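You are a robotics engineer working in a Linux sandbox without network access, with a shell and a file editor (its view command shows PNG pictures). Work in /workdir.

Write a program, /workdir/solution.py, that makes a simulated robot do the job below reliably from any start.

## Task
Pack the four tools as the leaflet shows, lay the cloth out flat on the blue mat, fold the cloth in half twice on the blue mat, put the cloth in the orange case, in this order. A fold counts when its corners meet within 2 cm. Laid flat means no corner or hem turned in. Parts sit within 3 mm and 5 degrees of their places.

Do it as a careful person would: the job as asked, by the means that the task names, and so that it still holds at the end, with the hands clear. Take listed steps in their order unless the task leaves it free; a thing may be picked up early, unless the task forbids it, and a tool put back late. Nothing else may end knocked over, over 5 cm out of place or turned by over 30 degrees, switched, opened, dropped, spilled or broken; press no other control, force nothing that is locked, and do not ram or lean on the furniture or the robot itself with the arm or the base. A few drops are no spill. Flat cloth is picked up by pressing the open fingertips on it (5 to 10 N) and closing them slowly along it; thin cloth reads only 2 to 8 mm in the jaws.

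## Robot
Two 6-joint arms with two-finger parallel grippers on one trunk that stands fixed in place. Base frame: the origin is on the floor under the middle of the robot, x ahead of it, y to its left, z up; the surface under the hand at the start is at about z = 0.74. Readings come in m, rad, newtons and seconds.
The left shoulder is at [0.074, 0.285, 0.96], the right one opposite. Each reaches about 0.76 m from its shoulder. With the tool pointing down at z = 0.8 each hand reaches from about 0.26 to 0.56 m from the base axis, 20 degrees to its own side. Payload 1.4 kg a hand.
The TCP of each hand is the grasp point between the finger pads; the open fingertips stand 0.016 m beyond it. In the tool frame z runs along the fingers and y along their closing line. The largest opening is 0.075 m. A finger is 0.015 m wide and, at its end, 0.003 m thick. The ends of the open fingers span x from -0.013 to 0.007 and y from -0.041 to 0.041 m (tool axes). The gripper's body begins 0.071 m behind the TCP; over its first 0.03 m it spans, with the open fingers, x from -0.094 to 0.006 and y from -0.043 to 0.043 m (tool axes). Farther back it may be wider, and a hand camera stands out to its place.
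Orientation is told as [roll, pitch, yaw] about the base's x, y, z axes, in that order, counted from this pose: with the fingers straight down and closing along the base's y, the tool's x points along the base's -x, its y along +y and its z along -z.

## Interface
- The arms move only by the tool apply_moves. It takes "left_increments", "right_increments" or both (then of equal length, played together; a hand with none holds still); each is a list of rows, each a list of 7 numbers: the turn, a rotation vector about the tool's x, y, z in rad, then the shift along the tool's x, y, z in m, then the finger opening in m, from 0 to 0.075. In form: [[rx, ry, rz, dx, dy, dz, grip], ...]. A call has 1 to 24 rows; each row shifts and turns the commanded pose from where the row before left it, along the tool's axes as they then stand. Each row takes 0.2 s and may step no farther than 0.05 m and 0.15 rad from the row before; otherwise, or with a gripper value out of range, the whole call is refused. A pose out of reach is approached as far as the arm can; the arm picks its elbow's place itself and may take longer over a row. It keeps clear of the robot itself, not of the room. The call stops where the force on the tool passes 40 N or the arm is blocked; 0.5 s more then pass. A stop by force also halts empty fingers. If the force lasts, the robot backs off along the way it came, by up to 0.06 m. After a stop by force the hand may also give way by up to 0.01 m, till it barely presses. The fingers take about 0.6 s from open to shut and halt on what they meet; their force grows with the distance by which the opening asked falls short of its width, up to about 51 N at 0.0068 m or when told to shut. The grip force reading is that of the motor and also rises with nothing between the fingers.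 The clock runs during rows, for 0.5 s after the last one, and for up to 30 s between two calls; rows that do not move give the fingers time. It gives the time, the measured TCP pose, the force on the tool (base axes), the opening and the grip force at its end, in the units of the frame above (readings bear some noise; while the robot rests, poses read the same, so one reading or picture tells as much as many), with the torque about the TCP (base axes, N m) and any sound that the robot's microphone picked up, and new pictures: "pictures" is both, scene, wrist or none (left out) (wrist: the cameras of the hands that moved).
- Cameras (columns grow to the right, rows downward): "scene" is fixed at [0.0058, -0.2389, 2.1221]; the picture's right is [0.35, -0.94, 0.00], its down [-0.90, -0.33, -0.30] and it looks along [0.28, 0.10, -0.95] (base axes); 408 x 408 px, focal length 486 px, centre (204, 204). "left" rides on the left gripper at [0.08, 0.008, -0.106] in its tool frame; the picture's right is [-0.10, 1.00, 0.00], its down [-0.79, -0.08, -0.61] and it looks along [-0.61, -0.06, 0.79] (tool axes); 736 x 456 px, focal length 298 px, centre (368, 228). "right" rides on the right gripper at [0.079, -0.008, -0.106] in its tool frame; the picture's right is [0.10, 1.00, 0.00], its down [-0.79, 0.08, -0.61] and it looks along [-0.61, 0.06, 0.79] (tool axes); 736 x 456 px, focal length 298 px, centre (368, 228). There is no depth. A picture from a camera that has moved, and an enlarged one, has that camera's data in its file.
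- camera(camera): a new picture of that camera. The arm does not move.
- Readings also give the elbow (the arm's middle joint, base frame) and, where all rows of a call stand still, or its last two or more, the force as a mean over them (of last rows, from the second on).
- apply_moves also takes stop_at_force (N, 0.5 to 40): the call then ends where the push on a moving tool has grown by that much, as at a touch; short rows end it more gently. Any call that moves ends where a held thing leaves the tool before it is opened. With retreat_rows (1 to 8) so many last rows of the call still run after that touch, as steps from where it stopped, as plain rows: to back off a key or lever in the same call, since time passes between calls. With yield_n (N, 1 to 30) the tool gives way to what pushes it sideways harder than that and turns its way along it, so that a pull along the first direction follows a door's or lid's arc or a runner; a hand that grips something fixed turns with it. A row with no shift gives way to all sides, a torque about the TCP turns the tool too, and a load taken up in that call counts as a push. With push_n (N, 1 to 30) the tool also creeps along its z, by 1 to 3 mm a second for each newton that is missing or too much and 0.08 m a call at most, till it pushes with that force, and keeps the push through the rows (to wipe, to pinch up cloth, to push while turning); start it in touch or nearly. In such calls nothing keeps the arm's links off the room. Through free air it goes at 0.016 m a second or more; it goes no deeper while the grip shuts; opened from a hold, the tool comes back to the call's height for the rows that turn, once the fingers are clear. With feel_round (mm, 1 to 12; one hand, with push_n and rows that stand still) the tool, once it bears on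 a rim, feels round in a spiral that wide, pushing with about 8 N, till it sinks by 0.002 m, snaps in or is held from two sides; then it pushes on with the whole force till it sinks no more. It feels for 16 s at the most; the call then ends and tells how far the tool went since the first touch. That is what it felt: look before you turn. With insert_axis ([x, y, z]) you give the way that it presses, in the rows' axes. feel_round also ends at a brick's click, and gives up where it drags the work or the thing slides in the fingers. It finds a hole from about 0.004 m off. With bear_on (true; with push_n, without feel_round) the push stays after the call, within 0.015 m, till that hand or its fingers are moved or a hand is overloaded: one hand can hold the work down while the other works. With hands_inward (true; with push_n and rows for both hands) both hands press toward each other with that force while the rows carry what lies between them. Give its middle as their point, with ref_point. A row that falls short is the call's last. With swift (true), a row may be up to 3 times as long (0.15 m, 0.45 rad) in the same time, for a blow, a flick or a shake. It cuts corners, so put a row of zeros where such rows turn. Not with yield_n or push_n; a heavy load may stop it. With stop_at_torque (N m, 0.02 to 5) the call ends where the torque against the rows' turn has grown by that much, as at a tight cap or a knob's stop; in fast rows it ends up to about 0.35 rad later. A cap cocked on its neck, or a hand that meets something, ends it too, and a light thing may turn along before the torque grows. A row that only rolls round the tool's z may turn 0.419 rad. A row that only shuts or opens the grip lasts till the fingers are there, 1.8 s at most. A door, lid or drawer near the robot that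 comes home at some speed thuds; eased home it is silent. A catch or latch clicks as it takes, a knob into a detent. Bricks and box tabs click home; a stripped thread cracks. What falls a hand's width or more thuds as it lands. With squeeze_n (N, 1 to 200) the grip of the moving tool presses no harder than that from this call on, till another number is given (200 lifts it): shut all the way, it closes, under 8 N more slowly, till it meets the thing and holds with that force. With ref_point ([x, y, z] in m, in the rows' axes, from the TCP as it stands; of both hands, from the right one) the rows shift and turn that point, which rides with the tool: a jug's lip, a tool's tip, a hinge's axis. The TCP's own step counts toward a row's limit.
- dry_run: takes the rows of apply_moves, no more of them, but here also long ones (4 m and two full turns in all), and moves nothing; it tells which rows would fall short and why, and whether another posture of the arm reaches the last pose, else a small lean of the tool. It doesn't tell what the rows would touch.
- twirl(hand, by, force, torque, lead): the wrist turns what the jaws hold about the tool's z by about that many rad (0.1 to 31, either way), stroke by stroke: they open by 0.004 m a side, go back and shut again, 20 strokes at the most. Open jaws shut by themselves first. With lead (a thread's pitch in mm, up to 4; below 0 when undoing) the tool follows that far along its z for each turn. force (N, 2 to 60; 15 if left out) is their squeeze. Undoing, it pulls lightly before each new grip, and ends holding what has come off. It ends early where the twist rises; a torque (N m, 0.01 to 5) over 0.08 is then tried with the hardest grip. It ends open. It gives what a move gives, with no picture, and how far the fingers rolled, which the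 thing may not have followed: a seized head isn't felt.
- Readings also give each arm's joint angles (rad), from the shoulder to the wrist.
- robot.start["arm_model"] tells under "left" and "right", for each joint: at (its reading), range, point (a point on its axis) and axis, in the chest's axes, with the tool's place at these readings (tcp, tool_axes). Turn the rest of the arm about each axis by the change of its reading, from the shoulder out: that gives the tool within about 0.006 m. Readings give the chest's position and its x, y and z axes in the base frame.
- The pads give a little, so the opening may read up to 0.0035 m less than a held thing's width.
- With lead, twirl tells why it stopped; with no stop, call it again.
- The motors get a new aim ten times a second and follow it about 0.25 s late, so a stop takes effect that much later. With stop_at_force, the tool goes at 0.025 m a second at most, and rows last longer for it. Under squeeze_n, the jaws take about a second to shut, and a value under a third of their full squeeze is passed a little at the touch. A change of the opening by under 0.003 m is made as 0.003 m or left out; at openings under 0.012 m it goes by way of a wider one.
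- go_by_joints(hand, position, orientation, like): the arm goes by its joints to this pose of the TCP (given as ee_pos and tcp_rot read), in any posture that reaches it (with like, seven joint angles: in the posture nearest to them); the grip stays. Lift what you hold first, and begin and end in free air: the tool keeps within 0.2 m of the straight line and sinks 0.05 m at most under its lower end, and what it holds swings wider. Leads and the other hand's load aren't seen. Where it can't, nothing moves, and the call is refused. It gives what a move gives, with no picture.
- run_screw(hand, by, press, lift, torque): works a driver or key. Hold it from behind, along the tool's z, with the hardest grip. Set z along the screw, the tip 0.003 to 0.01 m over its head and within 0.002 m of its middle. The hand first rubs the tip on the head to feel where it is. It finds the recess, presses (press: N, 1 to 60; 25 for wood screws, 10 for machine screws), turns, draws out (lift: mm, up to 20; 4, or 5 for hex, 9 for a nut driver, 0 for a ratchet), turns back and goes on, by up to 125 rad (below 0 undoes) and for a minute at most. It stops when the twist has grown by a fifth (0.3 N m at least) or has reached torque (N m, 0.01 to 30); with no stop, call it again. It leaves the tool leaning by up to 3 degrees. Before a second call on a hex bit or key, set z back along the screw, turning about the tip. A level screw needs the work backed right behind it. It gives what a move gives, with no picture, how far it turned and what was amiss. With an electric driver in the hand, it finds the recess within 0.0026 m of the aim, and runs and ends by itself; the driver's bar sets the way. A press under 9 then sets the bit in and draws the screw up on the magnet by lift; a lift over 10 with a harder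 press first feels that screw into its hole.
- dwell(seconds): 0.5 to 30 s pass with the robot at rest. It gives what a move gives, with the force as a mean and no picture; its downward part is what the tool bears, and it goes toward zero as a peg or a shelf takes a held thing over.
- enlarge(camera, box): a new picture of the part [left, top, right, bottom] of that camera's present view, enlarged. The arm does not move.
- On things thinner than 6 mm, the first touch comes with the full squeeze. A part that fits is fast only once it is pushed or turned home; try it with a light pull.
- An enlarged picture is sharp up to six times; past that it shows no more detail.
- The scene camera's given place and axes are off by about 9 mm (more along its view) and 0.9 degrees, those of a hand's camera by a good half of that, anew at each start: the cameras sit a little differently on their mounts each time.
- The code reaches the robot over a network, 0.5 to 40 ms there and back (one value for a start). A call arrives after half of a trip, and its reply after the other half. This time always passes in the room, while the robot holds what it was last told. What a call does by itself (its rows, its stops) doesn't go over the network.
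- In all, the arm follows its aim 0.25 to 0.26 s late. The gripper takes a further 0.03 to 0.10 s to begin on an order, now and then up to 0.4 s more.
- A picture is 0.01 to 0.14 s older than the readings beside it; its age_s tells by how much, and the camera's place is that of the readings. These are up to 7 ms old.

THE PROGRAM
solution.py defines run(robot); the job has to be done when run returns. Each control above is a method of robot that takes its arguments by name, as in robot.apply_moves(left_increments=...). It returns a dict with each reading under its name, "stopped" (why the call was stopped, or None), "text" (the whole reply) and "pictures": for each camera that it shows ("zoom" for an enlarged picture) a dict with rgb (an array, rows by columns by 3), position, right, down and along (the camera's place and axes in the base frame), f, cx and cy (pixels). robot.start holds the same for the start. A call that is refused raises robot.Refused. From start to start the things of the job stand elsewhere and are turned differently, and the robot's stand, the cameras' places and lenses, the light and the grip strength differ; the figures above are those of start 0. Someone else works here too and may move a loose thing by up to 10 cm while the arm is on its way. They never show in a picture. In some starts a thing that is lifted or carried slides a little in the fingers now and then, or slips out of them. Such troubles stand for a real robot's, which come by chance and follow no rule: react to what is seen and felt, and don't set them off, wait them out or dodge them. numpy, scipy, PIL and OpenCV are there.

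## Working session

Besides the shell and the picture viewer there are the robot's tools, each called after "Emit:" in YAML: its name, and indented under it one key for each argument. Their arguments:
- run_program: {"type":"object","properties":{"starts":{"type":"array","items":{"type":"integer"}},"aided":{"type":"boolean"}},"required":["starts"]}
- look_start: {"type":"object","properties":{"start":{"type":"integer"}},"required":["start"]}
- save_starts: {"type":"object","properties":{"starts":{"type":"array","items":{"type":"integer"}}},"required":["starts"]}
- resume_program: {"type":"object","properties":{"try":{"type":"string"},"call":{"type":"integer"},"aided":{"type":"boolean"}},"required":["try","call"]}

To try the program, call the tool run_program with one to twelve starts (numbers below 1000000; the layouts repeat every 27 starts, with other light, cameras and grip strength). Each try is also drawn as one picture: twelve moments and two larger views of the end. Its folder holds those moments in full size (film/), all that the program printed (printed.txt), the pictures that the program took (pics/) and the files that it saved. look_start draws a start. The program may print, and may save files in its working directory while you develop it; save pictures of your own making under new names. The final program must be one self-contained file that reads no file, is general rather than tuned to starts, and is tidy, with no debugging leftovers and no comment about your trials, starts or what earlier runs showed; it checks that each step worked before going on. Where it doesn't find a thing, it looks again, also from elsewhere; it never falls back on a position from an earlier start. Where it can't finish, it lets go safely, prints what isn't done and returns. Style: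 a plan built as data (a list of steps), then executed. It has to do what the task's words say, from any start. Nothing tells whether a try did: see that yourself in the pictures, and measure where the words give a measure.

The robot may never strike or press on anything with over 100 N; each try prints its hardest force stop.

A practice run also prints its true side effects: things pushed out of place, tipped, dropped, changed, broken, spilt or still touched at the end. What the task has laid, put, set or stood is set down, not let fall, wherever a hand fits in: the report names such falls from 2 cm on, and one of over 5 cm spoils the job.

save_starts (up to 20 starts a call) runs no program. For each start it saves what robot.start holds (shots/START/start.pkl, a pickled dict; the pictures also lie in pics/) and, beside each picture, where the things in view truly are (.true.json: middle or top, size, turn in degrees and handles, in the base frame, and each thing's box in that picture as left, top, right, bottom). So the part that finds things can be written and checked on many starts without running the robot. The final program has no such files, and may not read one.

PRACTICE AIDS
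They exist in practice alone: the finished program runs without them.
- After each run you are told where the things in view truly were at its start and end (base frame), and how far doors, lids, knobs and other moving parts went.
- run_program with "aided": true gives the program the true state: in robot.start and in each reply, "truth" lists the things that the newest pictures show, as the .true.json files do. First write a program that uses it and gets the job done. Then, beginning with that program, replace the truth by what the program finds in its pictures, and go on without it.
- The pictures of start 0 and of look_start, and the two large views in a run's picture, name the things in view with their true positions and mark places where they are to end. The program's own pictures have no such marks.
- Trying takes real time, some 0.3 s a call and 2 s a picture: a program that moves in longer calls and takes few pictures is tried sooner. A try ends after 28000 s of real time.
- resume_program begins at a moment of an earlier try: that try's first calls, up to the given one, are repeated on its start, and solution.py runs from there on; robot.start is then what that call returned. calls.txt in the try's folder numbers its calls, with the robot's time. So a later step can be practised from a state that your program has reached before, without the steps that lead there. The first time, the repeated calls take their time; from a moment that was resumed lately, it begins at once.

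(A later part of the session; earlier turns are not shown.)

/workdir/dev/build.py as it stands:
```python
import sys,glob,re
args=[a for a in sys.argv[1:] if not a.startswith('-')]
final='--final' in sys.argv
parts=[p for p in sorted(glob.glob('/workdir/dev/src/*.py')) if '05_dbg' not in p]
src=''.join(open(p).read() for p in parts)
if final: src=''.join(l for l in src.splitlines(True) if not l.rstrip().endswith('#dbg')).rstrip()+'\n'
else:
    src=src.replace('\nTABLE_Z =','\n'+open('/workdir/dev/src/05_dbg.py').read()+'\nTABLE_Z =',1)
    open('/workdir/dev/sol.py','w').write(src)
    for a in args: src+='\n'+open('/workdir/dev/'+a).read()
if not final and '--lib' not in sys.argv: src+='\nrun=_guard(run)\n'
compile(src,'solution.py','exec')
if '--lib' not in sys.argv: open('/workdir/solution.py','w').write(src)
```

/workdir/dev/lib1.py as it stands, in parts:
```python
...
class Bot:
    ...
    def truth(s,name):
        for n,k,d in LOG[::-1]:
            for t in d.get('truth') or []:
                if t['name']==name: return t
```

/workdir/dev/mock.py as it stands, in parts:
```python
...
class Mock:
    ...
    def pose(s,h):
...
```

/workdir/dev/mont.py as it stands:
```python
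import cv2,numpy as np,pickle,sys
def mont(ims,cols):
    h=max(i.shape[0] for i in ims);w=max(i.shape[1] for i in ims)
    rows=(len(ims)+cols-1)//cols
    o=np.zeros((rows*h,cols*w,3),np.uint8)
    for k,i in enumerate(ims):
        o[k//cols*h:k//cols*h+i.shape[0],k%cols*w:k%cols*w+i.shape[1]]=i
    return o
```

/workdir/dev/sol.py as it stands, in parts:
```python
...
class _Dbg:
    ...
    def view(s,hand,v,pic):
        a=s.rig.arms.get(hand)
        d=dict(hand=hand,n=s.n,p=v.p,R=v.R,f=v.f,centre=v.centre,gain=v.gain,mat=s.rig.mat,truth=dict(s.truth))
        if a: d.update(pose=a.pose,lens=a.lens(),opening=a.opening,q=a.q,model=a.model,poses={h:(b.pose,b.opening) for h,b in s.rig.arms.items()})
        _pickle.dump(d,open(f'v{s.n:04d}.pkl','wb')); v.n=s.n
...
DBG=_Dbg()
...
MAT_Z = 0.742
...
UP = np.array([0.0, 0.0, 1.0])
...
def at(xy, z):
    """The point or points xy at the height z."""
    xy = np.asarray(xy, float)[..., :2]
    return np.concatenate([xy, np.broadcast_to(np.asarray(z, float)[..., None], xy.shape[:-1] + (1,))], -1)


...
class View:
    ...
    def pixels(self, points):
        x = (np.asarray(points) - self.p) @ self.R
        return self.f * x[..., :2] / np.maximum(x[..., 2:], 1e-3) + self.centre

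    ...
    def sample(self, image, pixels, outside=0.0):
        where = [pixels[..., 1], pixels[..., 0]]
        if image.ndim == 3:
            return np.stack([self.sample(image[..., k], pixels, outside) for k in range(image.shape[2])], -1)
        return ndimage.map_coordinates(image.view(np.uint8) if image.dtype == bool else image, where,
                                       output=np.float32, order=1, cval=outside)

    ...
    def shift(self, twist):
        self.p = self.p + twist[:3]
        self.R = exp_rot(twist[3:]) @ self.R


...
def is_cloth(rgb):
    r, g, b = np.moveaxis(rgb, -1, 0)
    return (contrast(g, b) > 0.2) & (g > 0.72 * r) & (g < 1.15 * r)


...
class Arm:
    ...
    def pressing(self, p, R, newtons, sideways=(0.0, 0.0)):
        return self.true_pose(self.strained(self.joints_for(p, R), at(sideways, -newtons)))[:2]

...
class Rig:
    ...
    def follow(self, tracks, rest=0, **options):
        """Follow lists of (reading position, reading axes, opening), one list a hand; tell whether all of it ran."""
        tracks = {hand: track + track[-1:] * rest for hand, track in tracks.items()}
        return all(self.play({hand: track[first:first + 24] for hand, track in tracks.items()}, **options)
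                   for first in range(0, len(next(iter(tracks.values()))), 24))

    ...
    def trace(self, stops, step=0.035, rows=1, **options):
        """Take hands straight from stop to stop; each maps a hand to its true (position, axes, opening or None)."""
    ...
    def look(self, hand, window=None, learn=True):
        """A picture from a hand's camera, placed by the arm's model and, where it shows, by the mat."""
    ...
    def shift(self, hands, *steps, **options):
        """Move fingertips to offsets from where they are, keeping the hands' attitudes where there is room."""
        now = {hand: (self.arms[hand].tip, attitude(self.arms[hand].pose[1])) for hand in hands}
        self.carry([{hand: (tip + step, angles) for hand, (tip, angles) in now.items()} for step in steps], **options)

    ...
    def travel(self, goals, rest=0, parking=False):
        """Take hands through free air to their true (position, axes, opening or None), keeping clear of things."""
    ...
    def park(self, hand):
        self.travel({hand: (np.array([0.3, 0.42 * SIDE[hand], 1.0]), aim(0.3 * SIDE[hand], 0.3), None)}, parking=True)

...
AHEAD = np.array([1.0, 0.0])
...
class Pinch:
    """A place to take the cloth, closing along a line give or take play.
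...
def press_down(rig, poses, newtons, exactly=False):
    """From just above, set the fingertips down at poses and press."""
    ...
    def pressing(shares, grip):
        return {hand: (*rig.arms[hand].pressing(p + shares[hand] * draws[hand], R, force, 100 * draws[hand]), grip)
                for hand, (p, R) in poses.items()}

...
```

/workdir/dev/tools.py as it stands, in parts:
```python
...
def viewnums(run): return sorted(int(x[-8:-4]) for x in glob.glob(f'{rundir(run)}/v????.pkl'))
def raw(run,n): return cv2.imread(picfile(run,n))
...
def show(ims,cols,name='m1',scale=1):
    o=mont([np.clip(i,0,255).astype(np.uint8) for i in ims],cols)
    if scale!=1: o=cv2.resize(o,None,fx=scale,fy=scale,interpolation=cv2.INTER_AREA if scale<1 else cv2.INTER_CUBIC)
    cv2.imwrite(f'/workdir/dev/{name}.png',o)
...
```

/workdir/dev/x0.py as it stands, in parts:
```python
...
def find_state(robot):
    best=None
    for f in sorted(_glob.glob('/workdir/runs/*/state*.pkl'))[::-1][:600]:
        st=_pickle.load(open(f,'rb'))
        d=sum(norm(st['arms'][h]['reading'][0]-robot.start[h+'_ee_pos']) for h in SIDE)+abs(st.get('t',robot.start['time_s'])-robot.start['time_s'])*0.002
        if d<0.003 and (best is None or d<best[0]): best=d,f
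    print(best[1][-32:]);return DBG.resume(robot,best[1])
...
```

View /workdir/dev/m1.png

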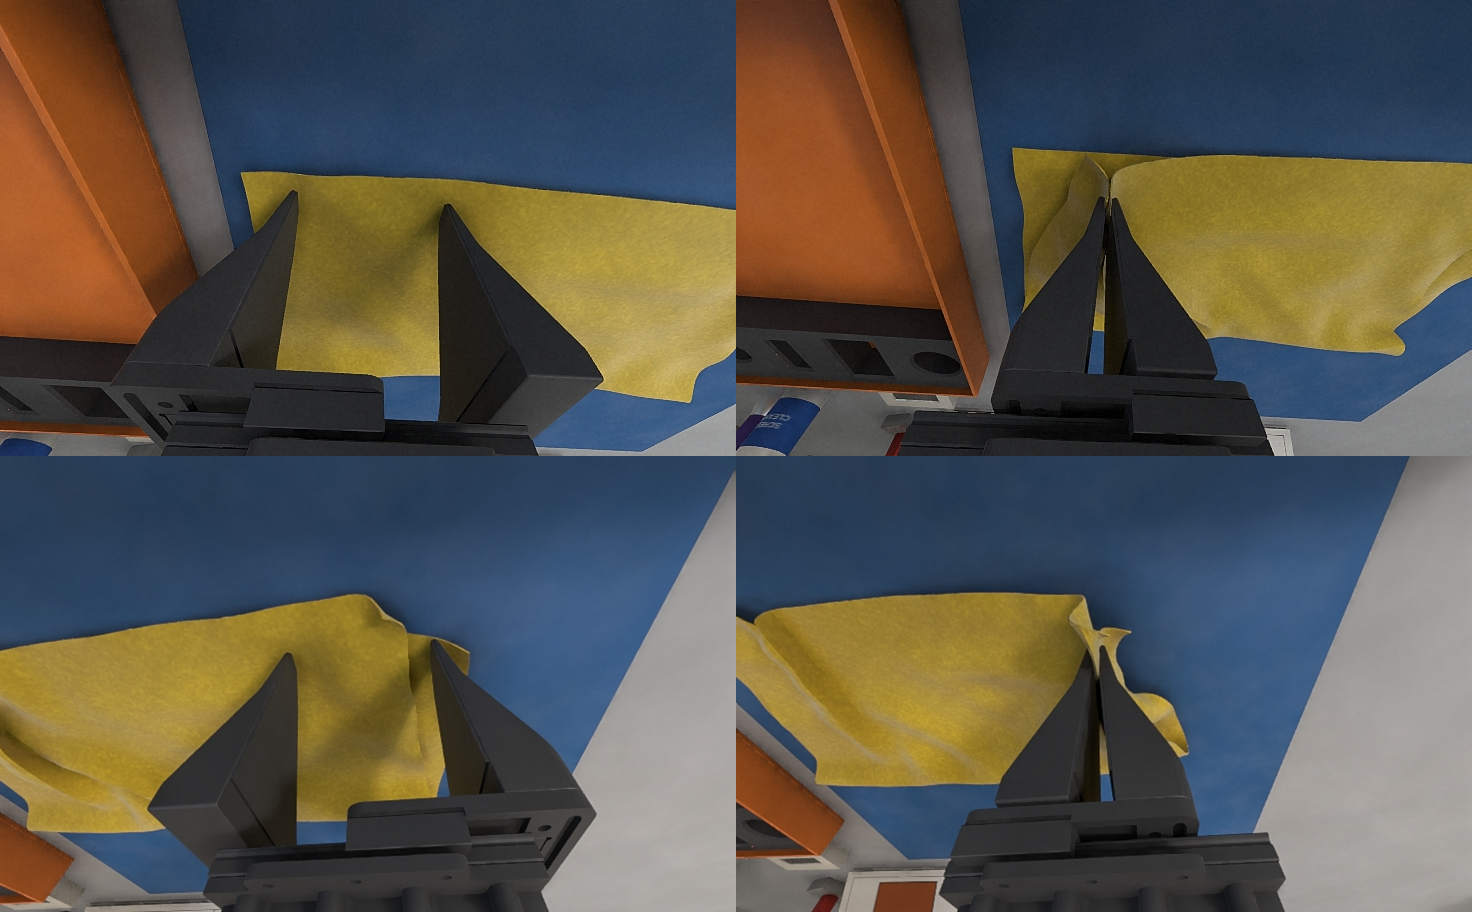

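```bash
cd /workdir/dev; cat src_025/75_fold.py; echo ------; awk '/folding and stowing/,0' ../runs/026_start11/solution.py | head -150; cat e16.py e18.py; cat mock.py
```

```text
# ------------------------------------------------ folding and stowing the cloth

SLANT = along(np.radians(55))


def fold_once(rig, sheet):
    """Lift the cloth by its middle line and lay it down doubled, slanted so that both hands get at its short middle line."""
    near_right, far_right, far_left, near_left = sheet.frame()
    middles = {"right": (near_right + far_right) / 2, "left": (near_left + far_left) / 2}
    across = unit(middles["left"] - middles["right"])
    take_cloth(rig, sheet, [Pinch(hand, middles[hand] - 0.018 * SIDE[hand] * across - 0.005 * left_of(across), left_of(across),
                                  -2 * SIDE[hand] * across, play=0.1, leeway=0.0) for hand in SIDE], exactly=True)
    half = (np.abs(left_of(SLANT)) / 2 + SLANT / 4) * CLOTH
    site = site_on_mat(rig, [0.385, 0.02 + rig.mat[1] / 3], half)
    lay_out(rig, CLOTH / 2 - 0.015, site + (CLOTH / 4 - 0.015) * SLANT, SLANT, left_of(SLANT), slack=-0.004, floor=0.008)
    topple_ridge(rig, SIDE, SLANT)
    return watch_mat(rig)


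def edge_is_up(view, spot, inward):
    """Whether the mat shows where the cloth's edge lay."""
    points = spot + np.array([a * inward + b * left_of(inward) for a in (0.004, 0.008, 0.012) for b in (-0.005, 0, 0.005)])
    share = view.sample(is_yellowish(view.rgb), view.pixels(at(points, MAT_Z))).mean()
    DBG.log("edge yellow", share)  #dbg
    return share < 0.5


def fold_again(rig, sheet):
    """Lift the doubled cloth by its short middle line. A pinch takes one layer, so the open edge's lower one is bared."""
    frame = sheet.frame(SLANT)
    open_edge, crease = (frame[0] + frame[3]) / 2, (frame[1] + frame[2]) / 2
    inward = unit(crease - open_edge)
    open_edge = open_edge - min(sheet.depth([open_edge])[0], 0) * inward
    for attempt in range(4):
        if attempt:
            stroke_cloth(rig, sheet, [Pinch("right", open_edge + 0.03 * inward, -left_of(inward), 2 * inward, play=0.1, leeway=0.0, tilt=0.3)],
                         0.024 * inward, 0.046, force=4.5)
            rig.look("right", learn=False)  #dbg
        pinches = [Pinch("right", open_edge + (0.016 if attempt else 0.012) * inward, left_of(inward), 2 * inward, play=0.1, leeway=0.0, tilt=0.4),
                   Pinch("left", crease - 0.016 * inward, left_of(inward), -0.5 * inward, play=0.1, leeway=0.0)]
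        try:
            take_cloth(rig, sheet, pinches, PINCH_TRIES[:1], exactly=True)
            if edge_is_up(rig.look("right", learn=False), open_edge, inward):
                break
        except Trouble as trouble:
            DBG.log("TROUBLE", trouble, where(trouble))  #dbg
            rig.look("right", learn=False)  #dbg
        unpinch(rig)
    else:
        raise Trouble("the lower layer could not be pinched")
    DBG.checkpoint()  #dbg
    site = site_on_mat(rig, [0.38, -0.02], CLOTH / 4 + 0.02)
    lay_out(rig, CLOTH / 2 - 0.015, site + (CLOTH / 4 - 0.015) * AHEAD, AHEAD, left_of(AHEAD), slack=-0.004, floor=0.012)
    for hand in SIDE: rig.look(hand, learn=False)  #dbg
    topple_ridge(rig, SIDE, AHEAD)
    return watch_mat(rig)


def unpinch(rig, width=0.044):
    """Set pinched ridges down and spread them again."""
    poses = {hand: arm.pressing(arm.pose[0] + (MAT_Z + 0.004 - arm.tip[2]) * UP, arm.pose[1], 5.0)
             for hand, arm in rig.arms.items() if arm.holding}
    if poses:
        rig.trace([{hand: (*pose, None) for hand, pose in poses.items()}], step=0.015)
        rig.trace([{hand: (*pose, width) for hand, pose in poses.items()}], rows=5, rest=1)
        rig.shift(poses, 0.035 * UP)


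def stow_cloth(rig, sheet, middle):
    """Push the folded cloth's spine up into a ridge, which takes all layers, and lay the cloth in the case."""
    frame = sheet.frame()
    spine, inward = frame[1:3].mean(0), left_of(unit(frame[2] - frame[1]))
    spine = spine - min(sheet.depth([spine])[0], 0) * inward
    rig.park("left")
    take_cloth(rig, sheet, [Pinch("right", spine - 0.017 * inward, inward, -2 * left_of(inward), from_side=True, play=0.1, leeway=0.0)],
               ((0.052, 7.0), (0.06, 8.5)), exactly=True)
    rig.look("right", learn=False)  #dbg
    arm, way, depth = rig.arms["right"], -left_of(AHEAD), CLOTH / 2 - 0.018
    heading, tip = attitude(arm.pose[1])[0], arm.tip
    last = heading + wrap(bearing(way) - bearing(-inward))
    carry_cloth(rig, [{"right": stop} for stop in (
        (tip + at(0.3 * depth * inward, 0.5 * depth), heading), (at(tip[:2] + 0.5 * depth * inward, MAT_Z + depth + 0.06), heading))], step=0.025, rest=1)
    rig.survey("left", [arm.tip, arm.tip - depth * UP], (0.25, 0.35), upright=-0.5); DBG.cloth("packet hung")  #dbg
    rig.look("right", learn=False)  #dbg
    carry_cloth(rig, [{"right": (at(middle - 0.13 * way, MAT_Z + depth + 0.06), last)}], step=0.025, rest=2)
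    carry_cloth(rig, [{"right": (at(middle + y * way, MAT_Z + z), last)} for y, z in (
        (-0.085, depth + 0.035), (-0.075, depth), (-0.02, 0.58 * depth), (0.035, 0.03), (0.052, 0.016))], step=0.018)
    rig.look("right", learn=False); DBG.cloth("in case")  #dbg
    rig.shift(["right"], at(0.01 * way, 0.0), grip=0.022, rows=4, rest=1)
    rig.shift(["right"], at(0.008 * way, 0.008), at(0.008 * way, 0.08), step=0.018)
    DBG.cloth("stowed")  #dbg


------
# ------------------------------------------------ folding and stowing the cloth

SLANT = along(np.radians(55))


def check_fold(sheet, ahead, breadth):
    """Make sure that the outline is half a cloth long toward ahead, and of the given breadth."""
    lengths, dents, _ = sheet.sides(ahead)
    errors = lengths - [CLOTH / 2, breadth, CLOTH / 2, breadth]
    if errors.min() < -0.03 or errors.max() > 0.025 or dents.max() > 0.02:
        raise Trouble("the fold is not neat")
    return sheet


def fold_once(rig, sheet):
    """Lift the cloth by its middle line and lay it down doubled, the lower layer a little the longer.

    It is laid at a slant, so that both hands get at its short middle line.
    """
    near_right, far_right, far_left, near_left = sheet.quad()
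    middles = {"right": (near_right + far_right) / 2, "left": (near_left + far_left) / 2}
    across = unit(middles["left"] - middles["right"])
    take_cloth(rig, sheet, [Pinch(hand, middles[hand] - 0.018 * SIDE[hand] * across + 0.006 * left_of(across), left_of(across),
                                  -2 * SIDE[hand] * across, play=0.1, leeway=0.0) for hand in SIDE], PINCH_TRIES[:1], exactly=True)
    if max(arm.opening for arm in rig.arms.values()) > 0.004:
        raise Trouble("the pinch is a wad")
    half = (np.abs(left_of(SLANT)) / 2 + SLANT / 4) * CLOTH
    site = site_on_mat(rig, [0.385, 0.02 + rig.mat[1] / 3], half)
    lay_out(rig, CLOTH / 2 - 0.015, site + (CLOTH / 4 - 0.015) * SLANT, SLANT, left_of(SLANT), slack=-0.004, floor=0.008)
    topple_ridge(rig, SIDE, SLANT)
    return check_fold(watch_mat(rig), SLANT, CLOTH)


def edge_is_up(view, spot, inward):
    """Whether the mat shows where the cloth's edge lay."""
    points = spot + np.array([a * inward + b * left_of(inward) for a in (0.004, 0.008, 0.012) for b in (-0.005, 0, 0.005)])
    share = view.sample(is_yellowish(view.rgb), view.pixels(at(points, MAT_Z))).mean()
    DBG.log("edge yellow", share)  #dbg
    return share < 0.5


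def pinch_both_layers(rig, sheet, push_back):
    """Pinch both ends of the doubled cloth's short middle line; tell whether the open edge came up whole.

    A pinch takes only the layer that it stands on, so the upper layer may first have to be pushed back.
    """
    frame = sheet.frame(SLANT)
    open_edge, crease = (frame[0] + frame[3]) / 2, (frame[1] + frame[2]) / 2
    inward = unit(crease - open_edge)
    open_edge = open_edge - min(sheet.depth([open_edge])[0], 0) * inward
    if push_back:
        stroke_cloth(rig, sheet, [Pinch("right", open_edge + 0.035 * inward, left_of(inward), 2 * inward, play=0.1, leeway=0.0, tilt=0.2)],
                     0.016 * inward, 0.046, force=4.0)
        rig.look("right", learn=False)  #dbg
    pinches = [Pinch("right", open_edge + 0.017 * inward, left_of(inward), 2 * inward, play=0.1, leeway=0.0, tilt=0.4),
               Pinch("left", crease - 0.016 * inward, left_of(inward), -0.5 * inward, play=0.1, leeway=0.0)]
    try:
        take_cloth(rig, sheet, pinches, PINCH_TRIES[:1], exactly=True)
    except Trouble as trouble:
        DBG.log("TROUBLE", trouble, where(trouble)); rig.look("right", learn=False)  #dbg
        return False
    return edge_is_up(rig.look("right", learn=False), open_edge, inward)


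def fold_again(rig, sheet):
    """Lift the doubled cloth by its short middle line and lay it down in four layers."""
    for attempt in range(3):
        if pinch_both_layers(rig, sheet, push_back=attempt == 1):
            break
        unpinch(rig)
        sheet = check_fold(watch_mat(rig), SLANT, CLOTH)
    else:
        raise Trouble("the lower layer could not be pinched")
    DBG.checkpoint()  #dbg
    site = site_on_mat(rig, [0.38, -0.02], CLOTH / 4 + 0.02)
    lay_out(rig, CLOTH / 2 - 0.015, site + (CLOTH / 4 - 0.015) * AHEAD, AHEAD, left_of(AHEAD), slack=-0.004, floor=0.012)
    for hand in SIDE: rig.look(hand, learn=False)  #dbg
    topple_ridge(rig, SIDE, AHEAD)
    return check_fold(watch_mat(rig), AHEAD, CLOTH / 2)


def stow_cloth(rig, sheet, middle):
    """Take the folded cloth at its closed corner, where all layers join, and lay it across the case's free floor."""
    rig.park("left")
    frame = sheet.frame()
    corner, way = sheet.quad()[2], unit(unit(frame[2] - frame[1]) + unit(frame[2] - frame[3]))
    take_cloth(rig, sheet, [Pinch("right", corner - 0.027 * way, left_of(way), 2 * way, play=0.1, leeway=0.004)], exactly=True)
    rig.look("right", learn=False)  #dbg
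    arm, length = rig.arms["right"], CLOTH / np.sqrt(2) - 0.027
    tip, heading = arm.tip, attitude(arm.pose[1])[0]
    rig.carry([{"right": (at(tip[:2] - back * way, MAT_Z + z), (heading, tilt, 0))} for back, z, tilt in (
        (0.02, 0.08, 0.35), (0.06, 0.15, 0.65), (0.1, length + 0.07, 0.8))], step=0.025, rest=1)
    rig.survey("left", [arm.tip, arm.tip - length * UP], (0.25, 0.35), upright=-0.5); DBG.cloth("packet hung")  #dbg
    heading = np.pi / 4 * (1 if middle[1] > -0.3 else -1)
    free_corner = middle - along(heading) * CLOTH / np.sqrt(8)
    rig.carry([{"right": (at(free_corner + 0.015 * along(heading), MAT_Z + length + 0.07), (heading, 0.8, 0))}], step=0.025, rest=2)
    rig.look("right", learn=False); DBG.cloth("over case")  #dbg
    rig.carry([{"right": (at(free_corner + share * length * along(heading), MAT_Z + z), (heading, tilt, 0))} for share, z, tilt in (
        (0.1, length, 0.8), (0.38, 0.14, 0.7), (0.7, 0.08, 0.55), (0.93, 0.04, 0.4), (1.02, 0.022, 0.3))], step=0.018)
    rig.look("right", learn=False); DBG.cloth("in case")  #dbg
    unpinch(rig, 0.04)
    DBG.cloth("stowed")  #dbg



import glob as _glob
def cached(rig,robot):
    for f in sorted(_glob.glob('/workdir/runs/*/calib*.pkl'))[::-1]+_glob.glob('/workdir/runs/011_start*/state0028.pkl'):
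        st=_thaw(_pickle.load(open(f,'rb')))
        if np.allclose(st['scene']['position'],robot.start['pictures']['scene']['position']):
            for h,a in rig.arms.items():
                for k in('model','spread','sightings'): setattr(a,k,st['arms'][h][k])
            rig.mat=st['rig']['mat'];DBG.truth.update({**st['truth'],**DBG.truth});return True
def find_state(robot):
    best=None
    for f in sorted(_glob.glob('/workdir/runs/*/state*.pkl'))[::-1][:600]:
        st=_pickle.load(open(f,'rb'))
        d=sum(norm(st['arms'][h]['reading'][0]-robot.start[h+'_ee_pos']) for h in SIDE)+abs(st.get('t',robot.start['time_s'])-robot.start['time_s'])*0.002
        if d<0.003 and (best is None or d<best[0]): best=d,f
    print(best[1][-32:]);return DBG.resume(robot,best[1])
def resync(rig):
    for h,a in rig.arms.items():
        p,R=a.reading;r=rig.robot.go_by_joints(hand=h,position=[float(x) for x in p],orientation=[float(x) for x in Rotation.from_matrix(R@DOWN).as_euler('xyz')]);a.command=(p,R);a.read(r)
def blocks(rig):
    rig.blocks.pop('case',None);T=DBG.truth;l=T['case leaflet'];rig.blocks['leaflet']=Block([*l['centre'][:2],np.radians(l['yaw']+90)],(0.0965,0.21),1.005,lean=0.4)
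    c=np.array(T['service case']['centre'][:2])
    for k,(d,h) in enumerate((((0,.104),(.143,.002)),((0,-.104),(.143,.002)),((-.141,0),(.002,.106)),((.104,0),(.039,.106)))): rig.blocks['case%d'%k]=Block([*(c+d),0],h,0.776)
    rig.blocks['packed']=Block([c[0]+0.102,c[1],0],(0.026,0.095),0.85)
    rig.blocks['tray']=Block([rig.mat[0]+0.02,rig.mat[1]+0.585,0],(0.085,0.065),0.77)
    rig.blocks.pop('tools',None)
    for n,r,t in(('screen spray',0.018,0.847),('module puller',0.03,0.805),('dusting brush',0.021,0.83),('pocket torch',0.014,0.825)):
        if n in T: rig.blocks[n]=Block([*T[n]['centre'][:2],0],(0,0),t,radius=r)
VIEWS=[[0.41, 0.04, 0.9, 0.27, 0.5, -0.08],[0.35, 0.15, 0.9, 1.16, 0.52, 0.67],[0.36, 0.34, 0.89, -0.09, -0.21, 0.6],[0.3, 0.19, 0.95, 1.44, -0.1, 0.42],[0.5, 0.26, 0.95, 0.73, 0.24, 0.95],[0.39, 0.3, 0.9, 1.43, 0.63, -0.62]]
def park0(rig,h): rig.park(h)
def calibrate0(rig,robot,hands=('right','left')):
    rig.mat=m=find_mat([View(robot.start['pictures'][c]) for c in('scene','left','right')])
    if DBG.truth: rig.mat=m=np.r_[DBG.truth['blue mat']['top'][:2],0]
    for h in SIDE: rig.look(h)
    park0(rig,'left')
    for h in hands:
        s=SIDE[h]
        for c in VIEWS:
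            rig.travel({h:([c[0]+0.5*(m[0]-0.41),m[1]*0.8+s*c[1],c[2]],aim(-s*c[3],c[4],0,-s*c[5]),None)},rest=1)
            rig.look(h)
        if h!=hands[-1]: park0(rig,h)
    DBG.dump('calib',dict(arms={h:vars(a) for h,a in rig.arms.items()},rig=dict(mat=rig.mat),truth=DBG.truth,scene=dict(position=DBG.scene['position'])))

def run(robot):
    rig=Rig(robot)
    if not cached(rig,robot): calibrate0(rig,robot)
def run(robot):
    rig=Rig(robot)
    if not cached(rig,robot): calibrate0(rig,robot)
    else: park0(rig,'left');park0(rig,'right')
    blocks(rig)
    global watch_mat
    w0=watch_mat
    def watch_mat(rig):
        if DBG.t>LIMIT: raise RuntimeError('time')
        return w0(rig)
    sheet=find_cloth(rig)
    for k in range(4):
        sheet=spread_cloth(rig,sheet);DBG.log('FLAT');DBG.cloth('flat')
        try:
            sheet=fold_once(rig,sheet);DBG.cloth('once');DBG.checkpoint()
            sheet=fold_again(rig,sheet);DBG.cloth('twice');DBG.checkpoint()
            break
        except Trouble as e:
            DBG.log('TROUBLE',e,where(e));DBG.cloth('failed');put_cloth_down(rig);sheet=watch_mat(rig)
    else: return
    mid=np.array(DBG.truth['service case']['centre'][:2])-[0.037,0]
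    stow_cloth(rig,sheet,mid)
    rig.survey('right',patch_of_table(mid,0.1,0.1),(0.2,0.3),upright=2)
LIMIT=430
def run(robot):
    rig,ex=find_state(robot)
    sheet=watch_mat(rig)
    sheet=fold_once(rig,sheet);DBG.cloth('once');sheet.sides();DBG.checkpoint()
    sheet=fold_again(rig,sheet);DBG.cloth('twice');sheet.sides();DBG.checkpoint()
"""Kinematic stand-in: perfect tracking, flat-shaded pictures. Only for catching slips in the code."""
import sys,os,pickle,glob,json,runpy,time,copy
import numpy as np,cv2
from scipy.spatial.transform import Rotation
import sol as S
def truths(n):
    T={}
    for f in glob.glob(f'/workdir/shots/{n}/pics/*.true.json'):
        j=json.load(open(f));j=j if isinstance(j,list) else j.get('things',j)
        for x in j: T[x['name']]=x
    m=T['blue mat']['top']
    T.setdefault('case leaflet',dict(name='case leaflet',centre=[m[0]+0.34,m[1],0.87],yaw=-90))
    T.setdefault('service case',dict(name='service case',centre=[m[0]-0.035,m[1]-0.335,0.758],yaw=-90))
    return T
class Refused(Exception): pass
class Mock:
    Refused=Refused
    def __init__(s,n,aided=True):
        s.start=pickle.load(open(f'/workdir/shots/{n}/start.pkl','rb'));s.T=truths(n);s.t=0;s.aided=aided
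        s.arm={h:S.Arm(h,s.start) for h in S.SIDE};s.cmd={h:s.arm[h].reading for h in S.SIDE};s.w={h:0.075 for h in S.SIDE};s.extra=None
        if aided: s.start['truth']=list(s.T.values())
    def pose(s,h):
        p,R=s.cmd[h];a=s.arm[h]
        if len(getattr(s,'held',{}))==2 and s.w['left']==s.w['right']==0:
            d=s.cmd[S.OTHER[h]][0]-p;p=p+S.unit(d)*max(S.norm(d)-0.29,0)/2
        q=S.inverse(h,p,R)
        for _ in range(4):
            tp,tR,pts,ax=a.true_pose(q);tip=tp+0.016*tR[:,2]
            if tip[2]>=0.7415: break
            J=np.cross(ax,tip-pts)[:,2];q=q+J/S.STIFFNESS*(0.742-tip[2])/(J*J/S.STIFFNESS).sum()
        return S.forward(h,q)[:2]
    def reply(s):
        r=dict(stopped=None,time_s=s.t,text='',pictures={})
        if s.aided: r['truth']=list(s.T.values())
        for h in s.cmd:
            p,R=s.pose(h);q=S.inverse(h,p,R)
            r.update({h+'_ee_pos':list(p),h+'_tcp_rot':list(Rotation.from_matrix(R@S.DOWN).as_euler('xyz')),h+'_contact_force':[0,0,0],h+'_opening':max(s.w[h],0.002),h+'_grip_force':0,h+'_wrist_torque':[0,0,0],h+'_joint angles':list(np.insert(q,2,0))})
        return r
    def apply_moves(s,left_increments=None,right_increments=None,**k):
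        if left_increments and right_increments: assert len(left_increments)==len(right_increments)
        f=3 if k.get('swift') else 1
        for h,rows in(('left',left_increments),('right',right_increments)):
            if rows is None: continue
            assert 1<=len(rows)<=24;json.dumps(rows);json.dumps(k)
            for r in rows:
                assert S.norm(np.array(r[:3]))<=0.15*f and S.norm(np.array(r[3:6]))<=0.05*f and 0<=r[6]<=0.075,r
                p,R=s.cmd[h];s.cmd[h]=(p+R@r[3:6],R@S.exp_rot(r[:3]));s.w[h]=r[6]
                if S.joint_room(S.inverse(h,*s.cmd[h]))<-0.01: print('MOCK: out of reach',h,np.round(s.cmd[h][0],3))
        s.cloth()
        s.t+=0.5+0.2*len(left_increments or right_increments)
        return s.reply()
    def cloth(s):
        r=s.reply();[a.read(r) for a in s.arm.values()];tip={h:s.arm[h].tip for h in S.SIDE};st=s.__dict__.setdefault('held',{})
        if 'cloth' not in s.T or os.environ.get('RECT'): return
        def put(c): s.T['cloth']=dict(s.T['cloth'],own_corners=S.at(np.array(c),0.744).tolist())
        C=np.array(s.T['cloth']['own_corners'])[:,:2];gone=[h for h in st if s.w[h]>0]
        for h in S.SIDE:
            if s.w[h]==0 and tip[h][2]<0.76 and h not in st: st[h]=[tip[h],0]
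            if h in st: st[h][1]=max(st[h][1],tip[h][2]);s.top=max(getattr(s,'top',0),tip[h][2])
        if list(st)==['left'] and s.w['left']==0 and st['left'][1]>1.1 and tip['left'][2]<0.8: put(tip['left'][:2]+[[0,0],[-0.03,-0.27],[-0.1,-0.31],[-0.14,-0.24]]) if not getattr(s,'drawn',0) else 0;s.drawn=1
        if len(st)==2 and 0.002<s.w['left']<0.005: pass
        if s.w["left"]==s.w["right"]==0.07 and tip['left'][2]<0.75: put((C.min(0)+C.max(0))/2+S.rectangle([0.154,0.154]))
        if gone:
            mid=sum(tip[h] for h in gone)[:2]/len(gone);d=mid-sum(st[h][0] for h in gone)[:2]/len(gone);lo,hi=C.min(0),C.max(0);c=(lo+hi)/2
            ln=S.unit((tip['left']-tip['right'])[:2]);rect=lambda m,w,hf:put(S.place([*m,S.bearing(w)],S.rectangle(hf)))
            if gone==['right'] and 'left' in st and st['left'][1]>1.1 and st['right'][1]>0.9:
                put([tip['left'][:2],tip['right'][:2],*[(tip['left']+tip['right'])[:2]/2+[0.2,e] for e in(0,0.001)]]);del st['right'];return
            if len(gone)==2 and st['left'][1]>1.0: put(mid+S.rectangle([0.145,0.154])+[0.135 if mid[0]<0.4 else -0.135,0])
            elif len(gone)==2 and st['left'][1]<0.8: pass
            elif len(gone)==2 and st['left'][1]>0.9: w=-S.left_of(ln);rect(mid-0.065*w,w,[0.077,0.154 if S.norm(tip['left']-tip['right'])>0.2 else 0.077])
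            elif gone==['right'] and st['right'][1]>0.9: put(np.array(s.T['service case']['centre'][:2])+[-0.037,0]+S.rectangle([0.075,0.075]))
            st.clear()
    def go_by_joints(s,hand,position,orientation,like=None):
        s.cmd[hand]=(np.array(position),Rotation.from_euler('xyz',orientation).as_matrix()@S.DOWN);return s.reply()
    def dry_run(s,**k): json.dumps(k);return dict(text='ok')
    def dwell(s,seconds): s.t+=seconds;return s.reply()
    def render(s,h,win=None):
        if h=='scene': return s.start['pictures']['scene']
        a=s.arm[h];a.read(s.reply());p,R,_=a.camera(a.q,a.travel);f,cx,cy=297.6,368,228
        if win is not None: k=736/(win[2]-win[0]);f,cx,cy=f*k,(cx-win[0])*k,(cy-win[1])*k
        pic=dict(rgb=np.full((456,736,3),150,np.uint8),f=f,cx=cx,cy=cy,position=p,right=R[:,0],down=R[:,1],along=R[:,2]);v=S.View(pic,1.0);im=pic['rgb']
        im[v.shadow([S.at(S.rectangle(S.MAT_HALF)+s.T['blue mat']['top'][:2],S.MAT_Z)])]=(40,90,160)
        if 'cloth' in s.T: im[v.shadow([np.array(s.T['cloth']['own_corners'])])]=(200,180,40)
        if s.w[h]==0 and 0.76<a.tip[2]<0.78: im[v.shadow([S.at(a.tip[:2]+S.rectangle([0.02,0.02]),S.MAT_Z)])]=(40,90,160)
        if s.extra: s.extra(v,im)
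        im[v.shadow(a.solids(False))]=50
        return pic
    def camera(s,camera): return dict(pictures={camera:s.render(camera)})
    def enlarge(s,camera,box): return dict(pictures={'zoom':s.render(camera,box)})
def mock_of(n):
    if ':' not in n: return Mock(int(n))
    r,c=n.split(':');m=Mock(int(r.split('start')[1]));st=pickle.load(open(f'/workdir/runs/{r}/state{int(c):04d}.pkl','rb'));m.T.update(st['truth'])
    for h,d in st['arms'].items(): m.cmd[h]=d['command'];m.w[h]=d['grip'];m.arm[h].model=d['model'];m.start[h+'_ee_pos']=d['reading'][0]
    if os.environ.get('RECT'): x0,x1,y0,y1=map(float,os.environ['RECT'].split(','));m.T['cloth']=dict(m.T['cloth'],own_corners=[[x0,y0,.744],[x1,y0,.744],[x1,y1,.744],[x0,y1,.744]])
    m.start['time_s']=m.t=st.get('t',0);m.start['truth']=list(m.T.values());return m
if __name__=='__main__':
    os.makedirs('/tmp/mock',exist_ok=True);os.chdir('/tmp/mock')
    for n in sys.argv[1:]:
        for f in glob.glob('/tmp/mock/*'): os.remove(f)
        t=time.time();m=mock_of(n);runpy.run_path('/workdir/solution.py')['run'](m);print(n,'sim',round(m.t),'cpu',round(time.time()-t))
```

```bash
cd /workdir/dev; cat > e20.py <<'E'
def corners(): return (np.array(DBG.truth['cloth']['own_corners'])*1000).round().astype(int).tolist()
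def edge_x(view,y):
    xs=np.arange(0.27,0.34,0.0005);pts=at(np.c_[xs,np.full_like(xs,y)],MAT_Z+0.002)
    c=view.sample(is_cloth(view.rgb),view.pixels(pts))>0.5
    return xs[c.argmax()]
def run(robot):
    rig,ex=find_state(robot);h='right';a=rig.arms[h];y=0.075;w=0.066;tilt=0.4
    rig.park('left')
    P=lambda x:Pinch(h,None,AHEAD).pose(np.array([x+0.007,y]),0,tilt)
    p,R=P(0.32);rig.travel({h:(p+0.03*UP,R,w)},rest=1)
    e=edge_x(rig.look(h,learn=False),y);print('edge',e,corners())
    p,R=P(e+0.016);press_down(rig,{h:(p,R)},5,True);t0=a.tip
    rig.trace([{h:(*a.pressing(p+[0.014,0,0],R,5,[3,0]),None)}],step=0.007,rest=1);print('stroke',((a.tip-t0)*1000).round(1))
    rig.look(h,learn=False)
    rig.shift([h],0.015*UP,step=0.02,rest=1);e2=edge_x(rig.look(h,learn=False),y);print('edge',e2,corners())
    p,R=P(e2+0.006);press_down(rig,{h:(p,R)},8.5,True);print('pressed',((a.pose[0]-p)*1000).round(1));rig.look(h,learn=False)
    ok=rig.follow({h:[(*a.command,0.0)]},rest=2);w1=a.opening;rig.look(h,learn=False)
    rig.shift([h],0.04*UP,step=0.02,rest=1);rig.look(h,learn=False);print(ok,w1,a.opening,corners())
E
python build.py x0.py e20.py && RECT=0.3,0.455,-0.08,0.23 python mock.py 029_start11:132
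```

```text
r/runs/029_start11/state0132.pkl
edge 0.30000000000000004 [[300, -80, 744], [455, -80, 744], [455, 230, 744], [300, 230, 744]]
stroke [27.5  0.6 -0.2]
edge 0.30000000000000004 [[300, -80, 744], [455, -80, 744], [455, 230, 744], [300, 230, 744]]
pressed [-2.7 -7.5 -2.1]
True 0.002 0.002 [[300, -80, 744], [455, -80, 744], [455, 230, 744], [300, 230, 744]]
029_start11:132 sim 258 cpu 1
```

Emit:
resume_program:
  try: "029_start11"
  call: 132
  aided: true

```text
start 11: the program ran to its end; ended at 260 s after 19 calls; force stops 0; side effects: none; picture: runs/031_start11/film.png
truly, at the start (base frame, m): screen spray middle [0.571, -0.297, 0.793], turned -78.0 degrees; module puller middle [0.688, -0.241, 0.772], turned -71.0 degrees; dusting brush middle [0.489, -0.422, 0.785], turned 62.0 degrees; pocket torch middle [0.608, -0.353, 0.782], turned -149.0 degrees; cloth middle [0.45, 0.437, 0.76], its own corners [[0.341, 0.499, 0.745], [0.382, 0.421, 0.741], [0.483, 0.364, 0.741], [0.459, 0.512, 0.741]], 25% lying open; blue mat top [0.41, 0.11, 0.742], turned -90.0 degrees; orange case top [0.338, -0.225, 0.744], turned -90.0 degrees; service case middle [0.375, -0.225, 0.758], turned -90.0 degrees; brush holder middle [0.57, -0.195, 0.749], turned -90.0 degrees
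truly, at the end (base frame, m): screen spray middle [0.571, -0.297, 0.793], turned -78.0 degrees; module puller middle [0.688, -0.241, 0.772], turned -71.0 degrees; dusting brush middle [0.489, -0.422, 0.785], turned 62.0 degrees; pocket torch middle [0.608, -0.353, 0.782], turned -149.0 degrees; cloth middle [0.374, 0.078, 0.744], its own corners [[0.309, 0.232, 0.75], [0.309, 0.222, 0.755], [0.299, -0.071, 0.754], [0.299, -0.078, 0.743]], 50% lying open; blue mat top [0.41, 0.11, 0.742], turned -90.0 degrees; orange case top [0.338, -0.225, 0.744], turned -90.0 degrees; service case middle [0.375, -0.225, 0.758], turned -90.0 degrees; brush holder middle [0.57, -0.195, 0.749], turned -90.0 degrees; scrap tray middle [0.43, 0.695, 0.755], turned -90.0 degrees; case leaflet middle [0.729, 0.025, 0.873], turned -90.0 degrees
r/runs/029_start11/state0132.pkl
edge 0.29300000000000004 [[309, 232, 750], [306, 223, 755], [299, -81, 751], [299, -78, 743]]
stroke [15.9  0.1 -4.7]
edge 0.29550000000000004 [[309, 232, 750], [309, 221, 755], [296, -69, 748], [299, -78, 743]]
pressed [ 5.9  0.6 14.9]
True 0.0 0.0 [[309, 232, 750], [309, 222, 755], [299, -71, 754], [299, -78, 743]]
```

```bash
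cd /workdir/dev; cat > q.py <<'E'
from tools import *
r=sys.argv[1]
show([raw(r,n)[60:400,120:620] for n in viewnums(r)],3)
E
python q.py 031_start11
```

```text
(no output)
```

View /workdir/dev/m1.png

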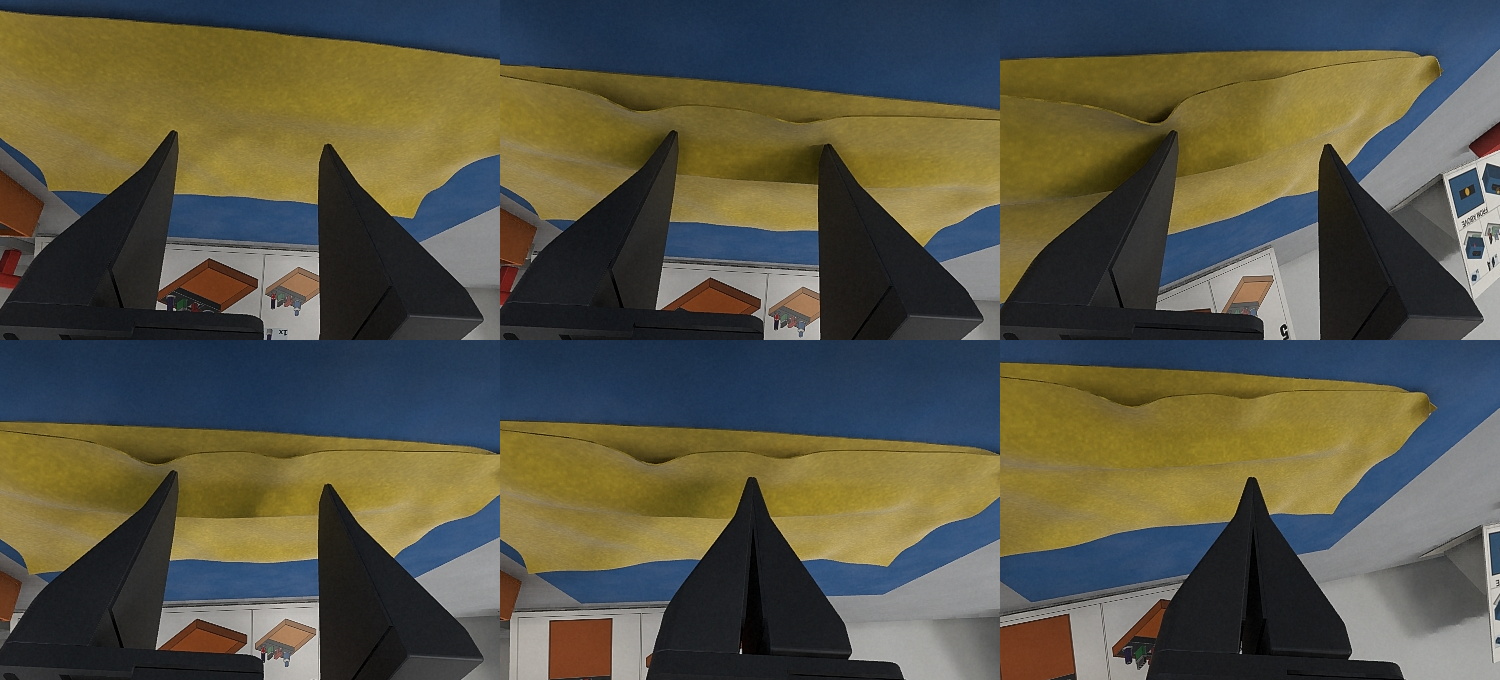

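```bash
cd /workdir/dev; cat ../runs/031_start11/dbg.txt
```

```text
[132 0s 1r] travel ['left'] 0.0 0.04 0.061
[133 245s 2r] travel ['right'] 0.0 0.004 -0.013
[136 248s 5r] settle right [-2.6 -2.  -2.9] [-0.4 -0.   0.1]
[137 249s 5r] settle right [-0.4  0.3  0.3] [ 0.1 -0.1 -0. ]
[138 250s 6r] !! right hand out of reach, approached as far as the arm can: row 2 (row 2: the arm would meet the robot's body; short by 0.009 m and 0.017 rad)
[138 250s 6r] pressed {'right': [1.0, 0.0, 6.0]}
[143 254s 21r] !! right hand out of reach, approached as far as the arm can: row 5 (row 5: the arm would meet the robot's body; short by 0.005 m and 0.105 rad)
[143 254s 21r] settle right [-6.  -0.5 -2.9] [-6.  -0.8 -2.5]
[144 255s 21r] !! right hand out of reach, approached as far as the arm can: row 1 (row 1: the arm would meet the robot's body; short by 0.006 m and 0.105 rad)
[144 255s 21r] settle right [-5.9 -0.6 -2.9] [-6.  -0.8 -2.5]
[145 256s 22r] !! right hand out of reach, approached as far as the arm can: row 1 (row 1: the arm would meet the robot's body; short by 0.006 m and 0.105 rad)
[146 257s 23r] !! right hand out of reach, approached as far as the arm can: row 1 (row 1: the arm would meet the robot's body; short by 0.01 m and 0.105 rad)
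[146 257s 23r] pressed {'right': [6.0, 1.0, 15.0]}
```

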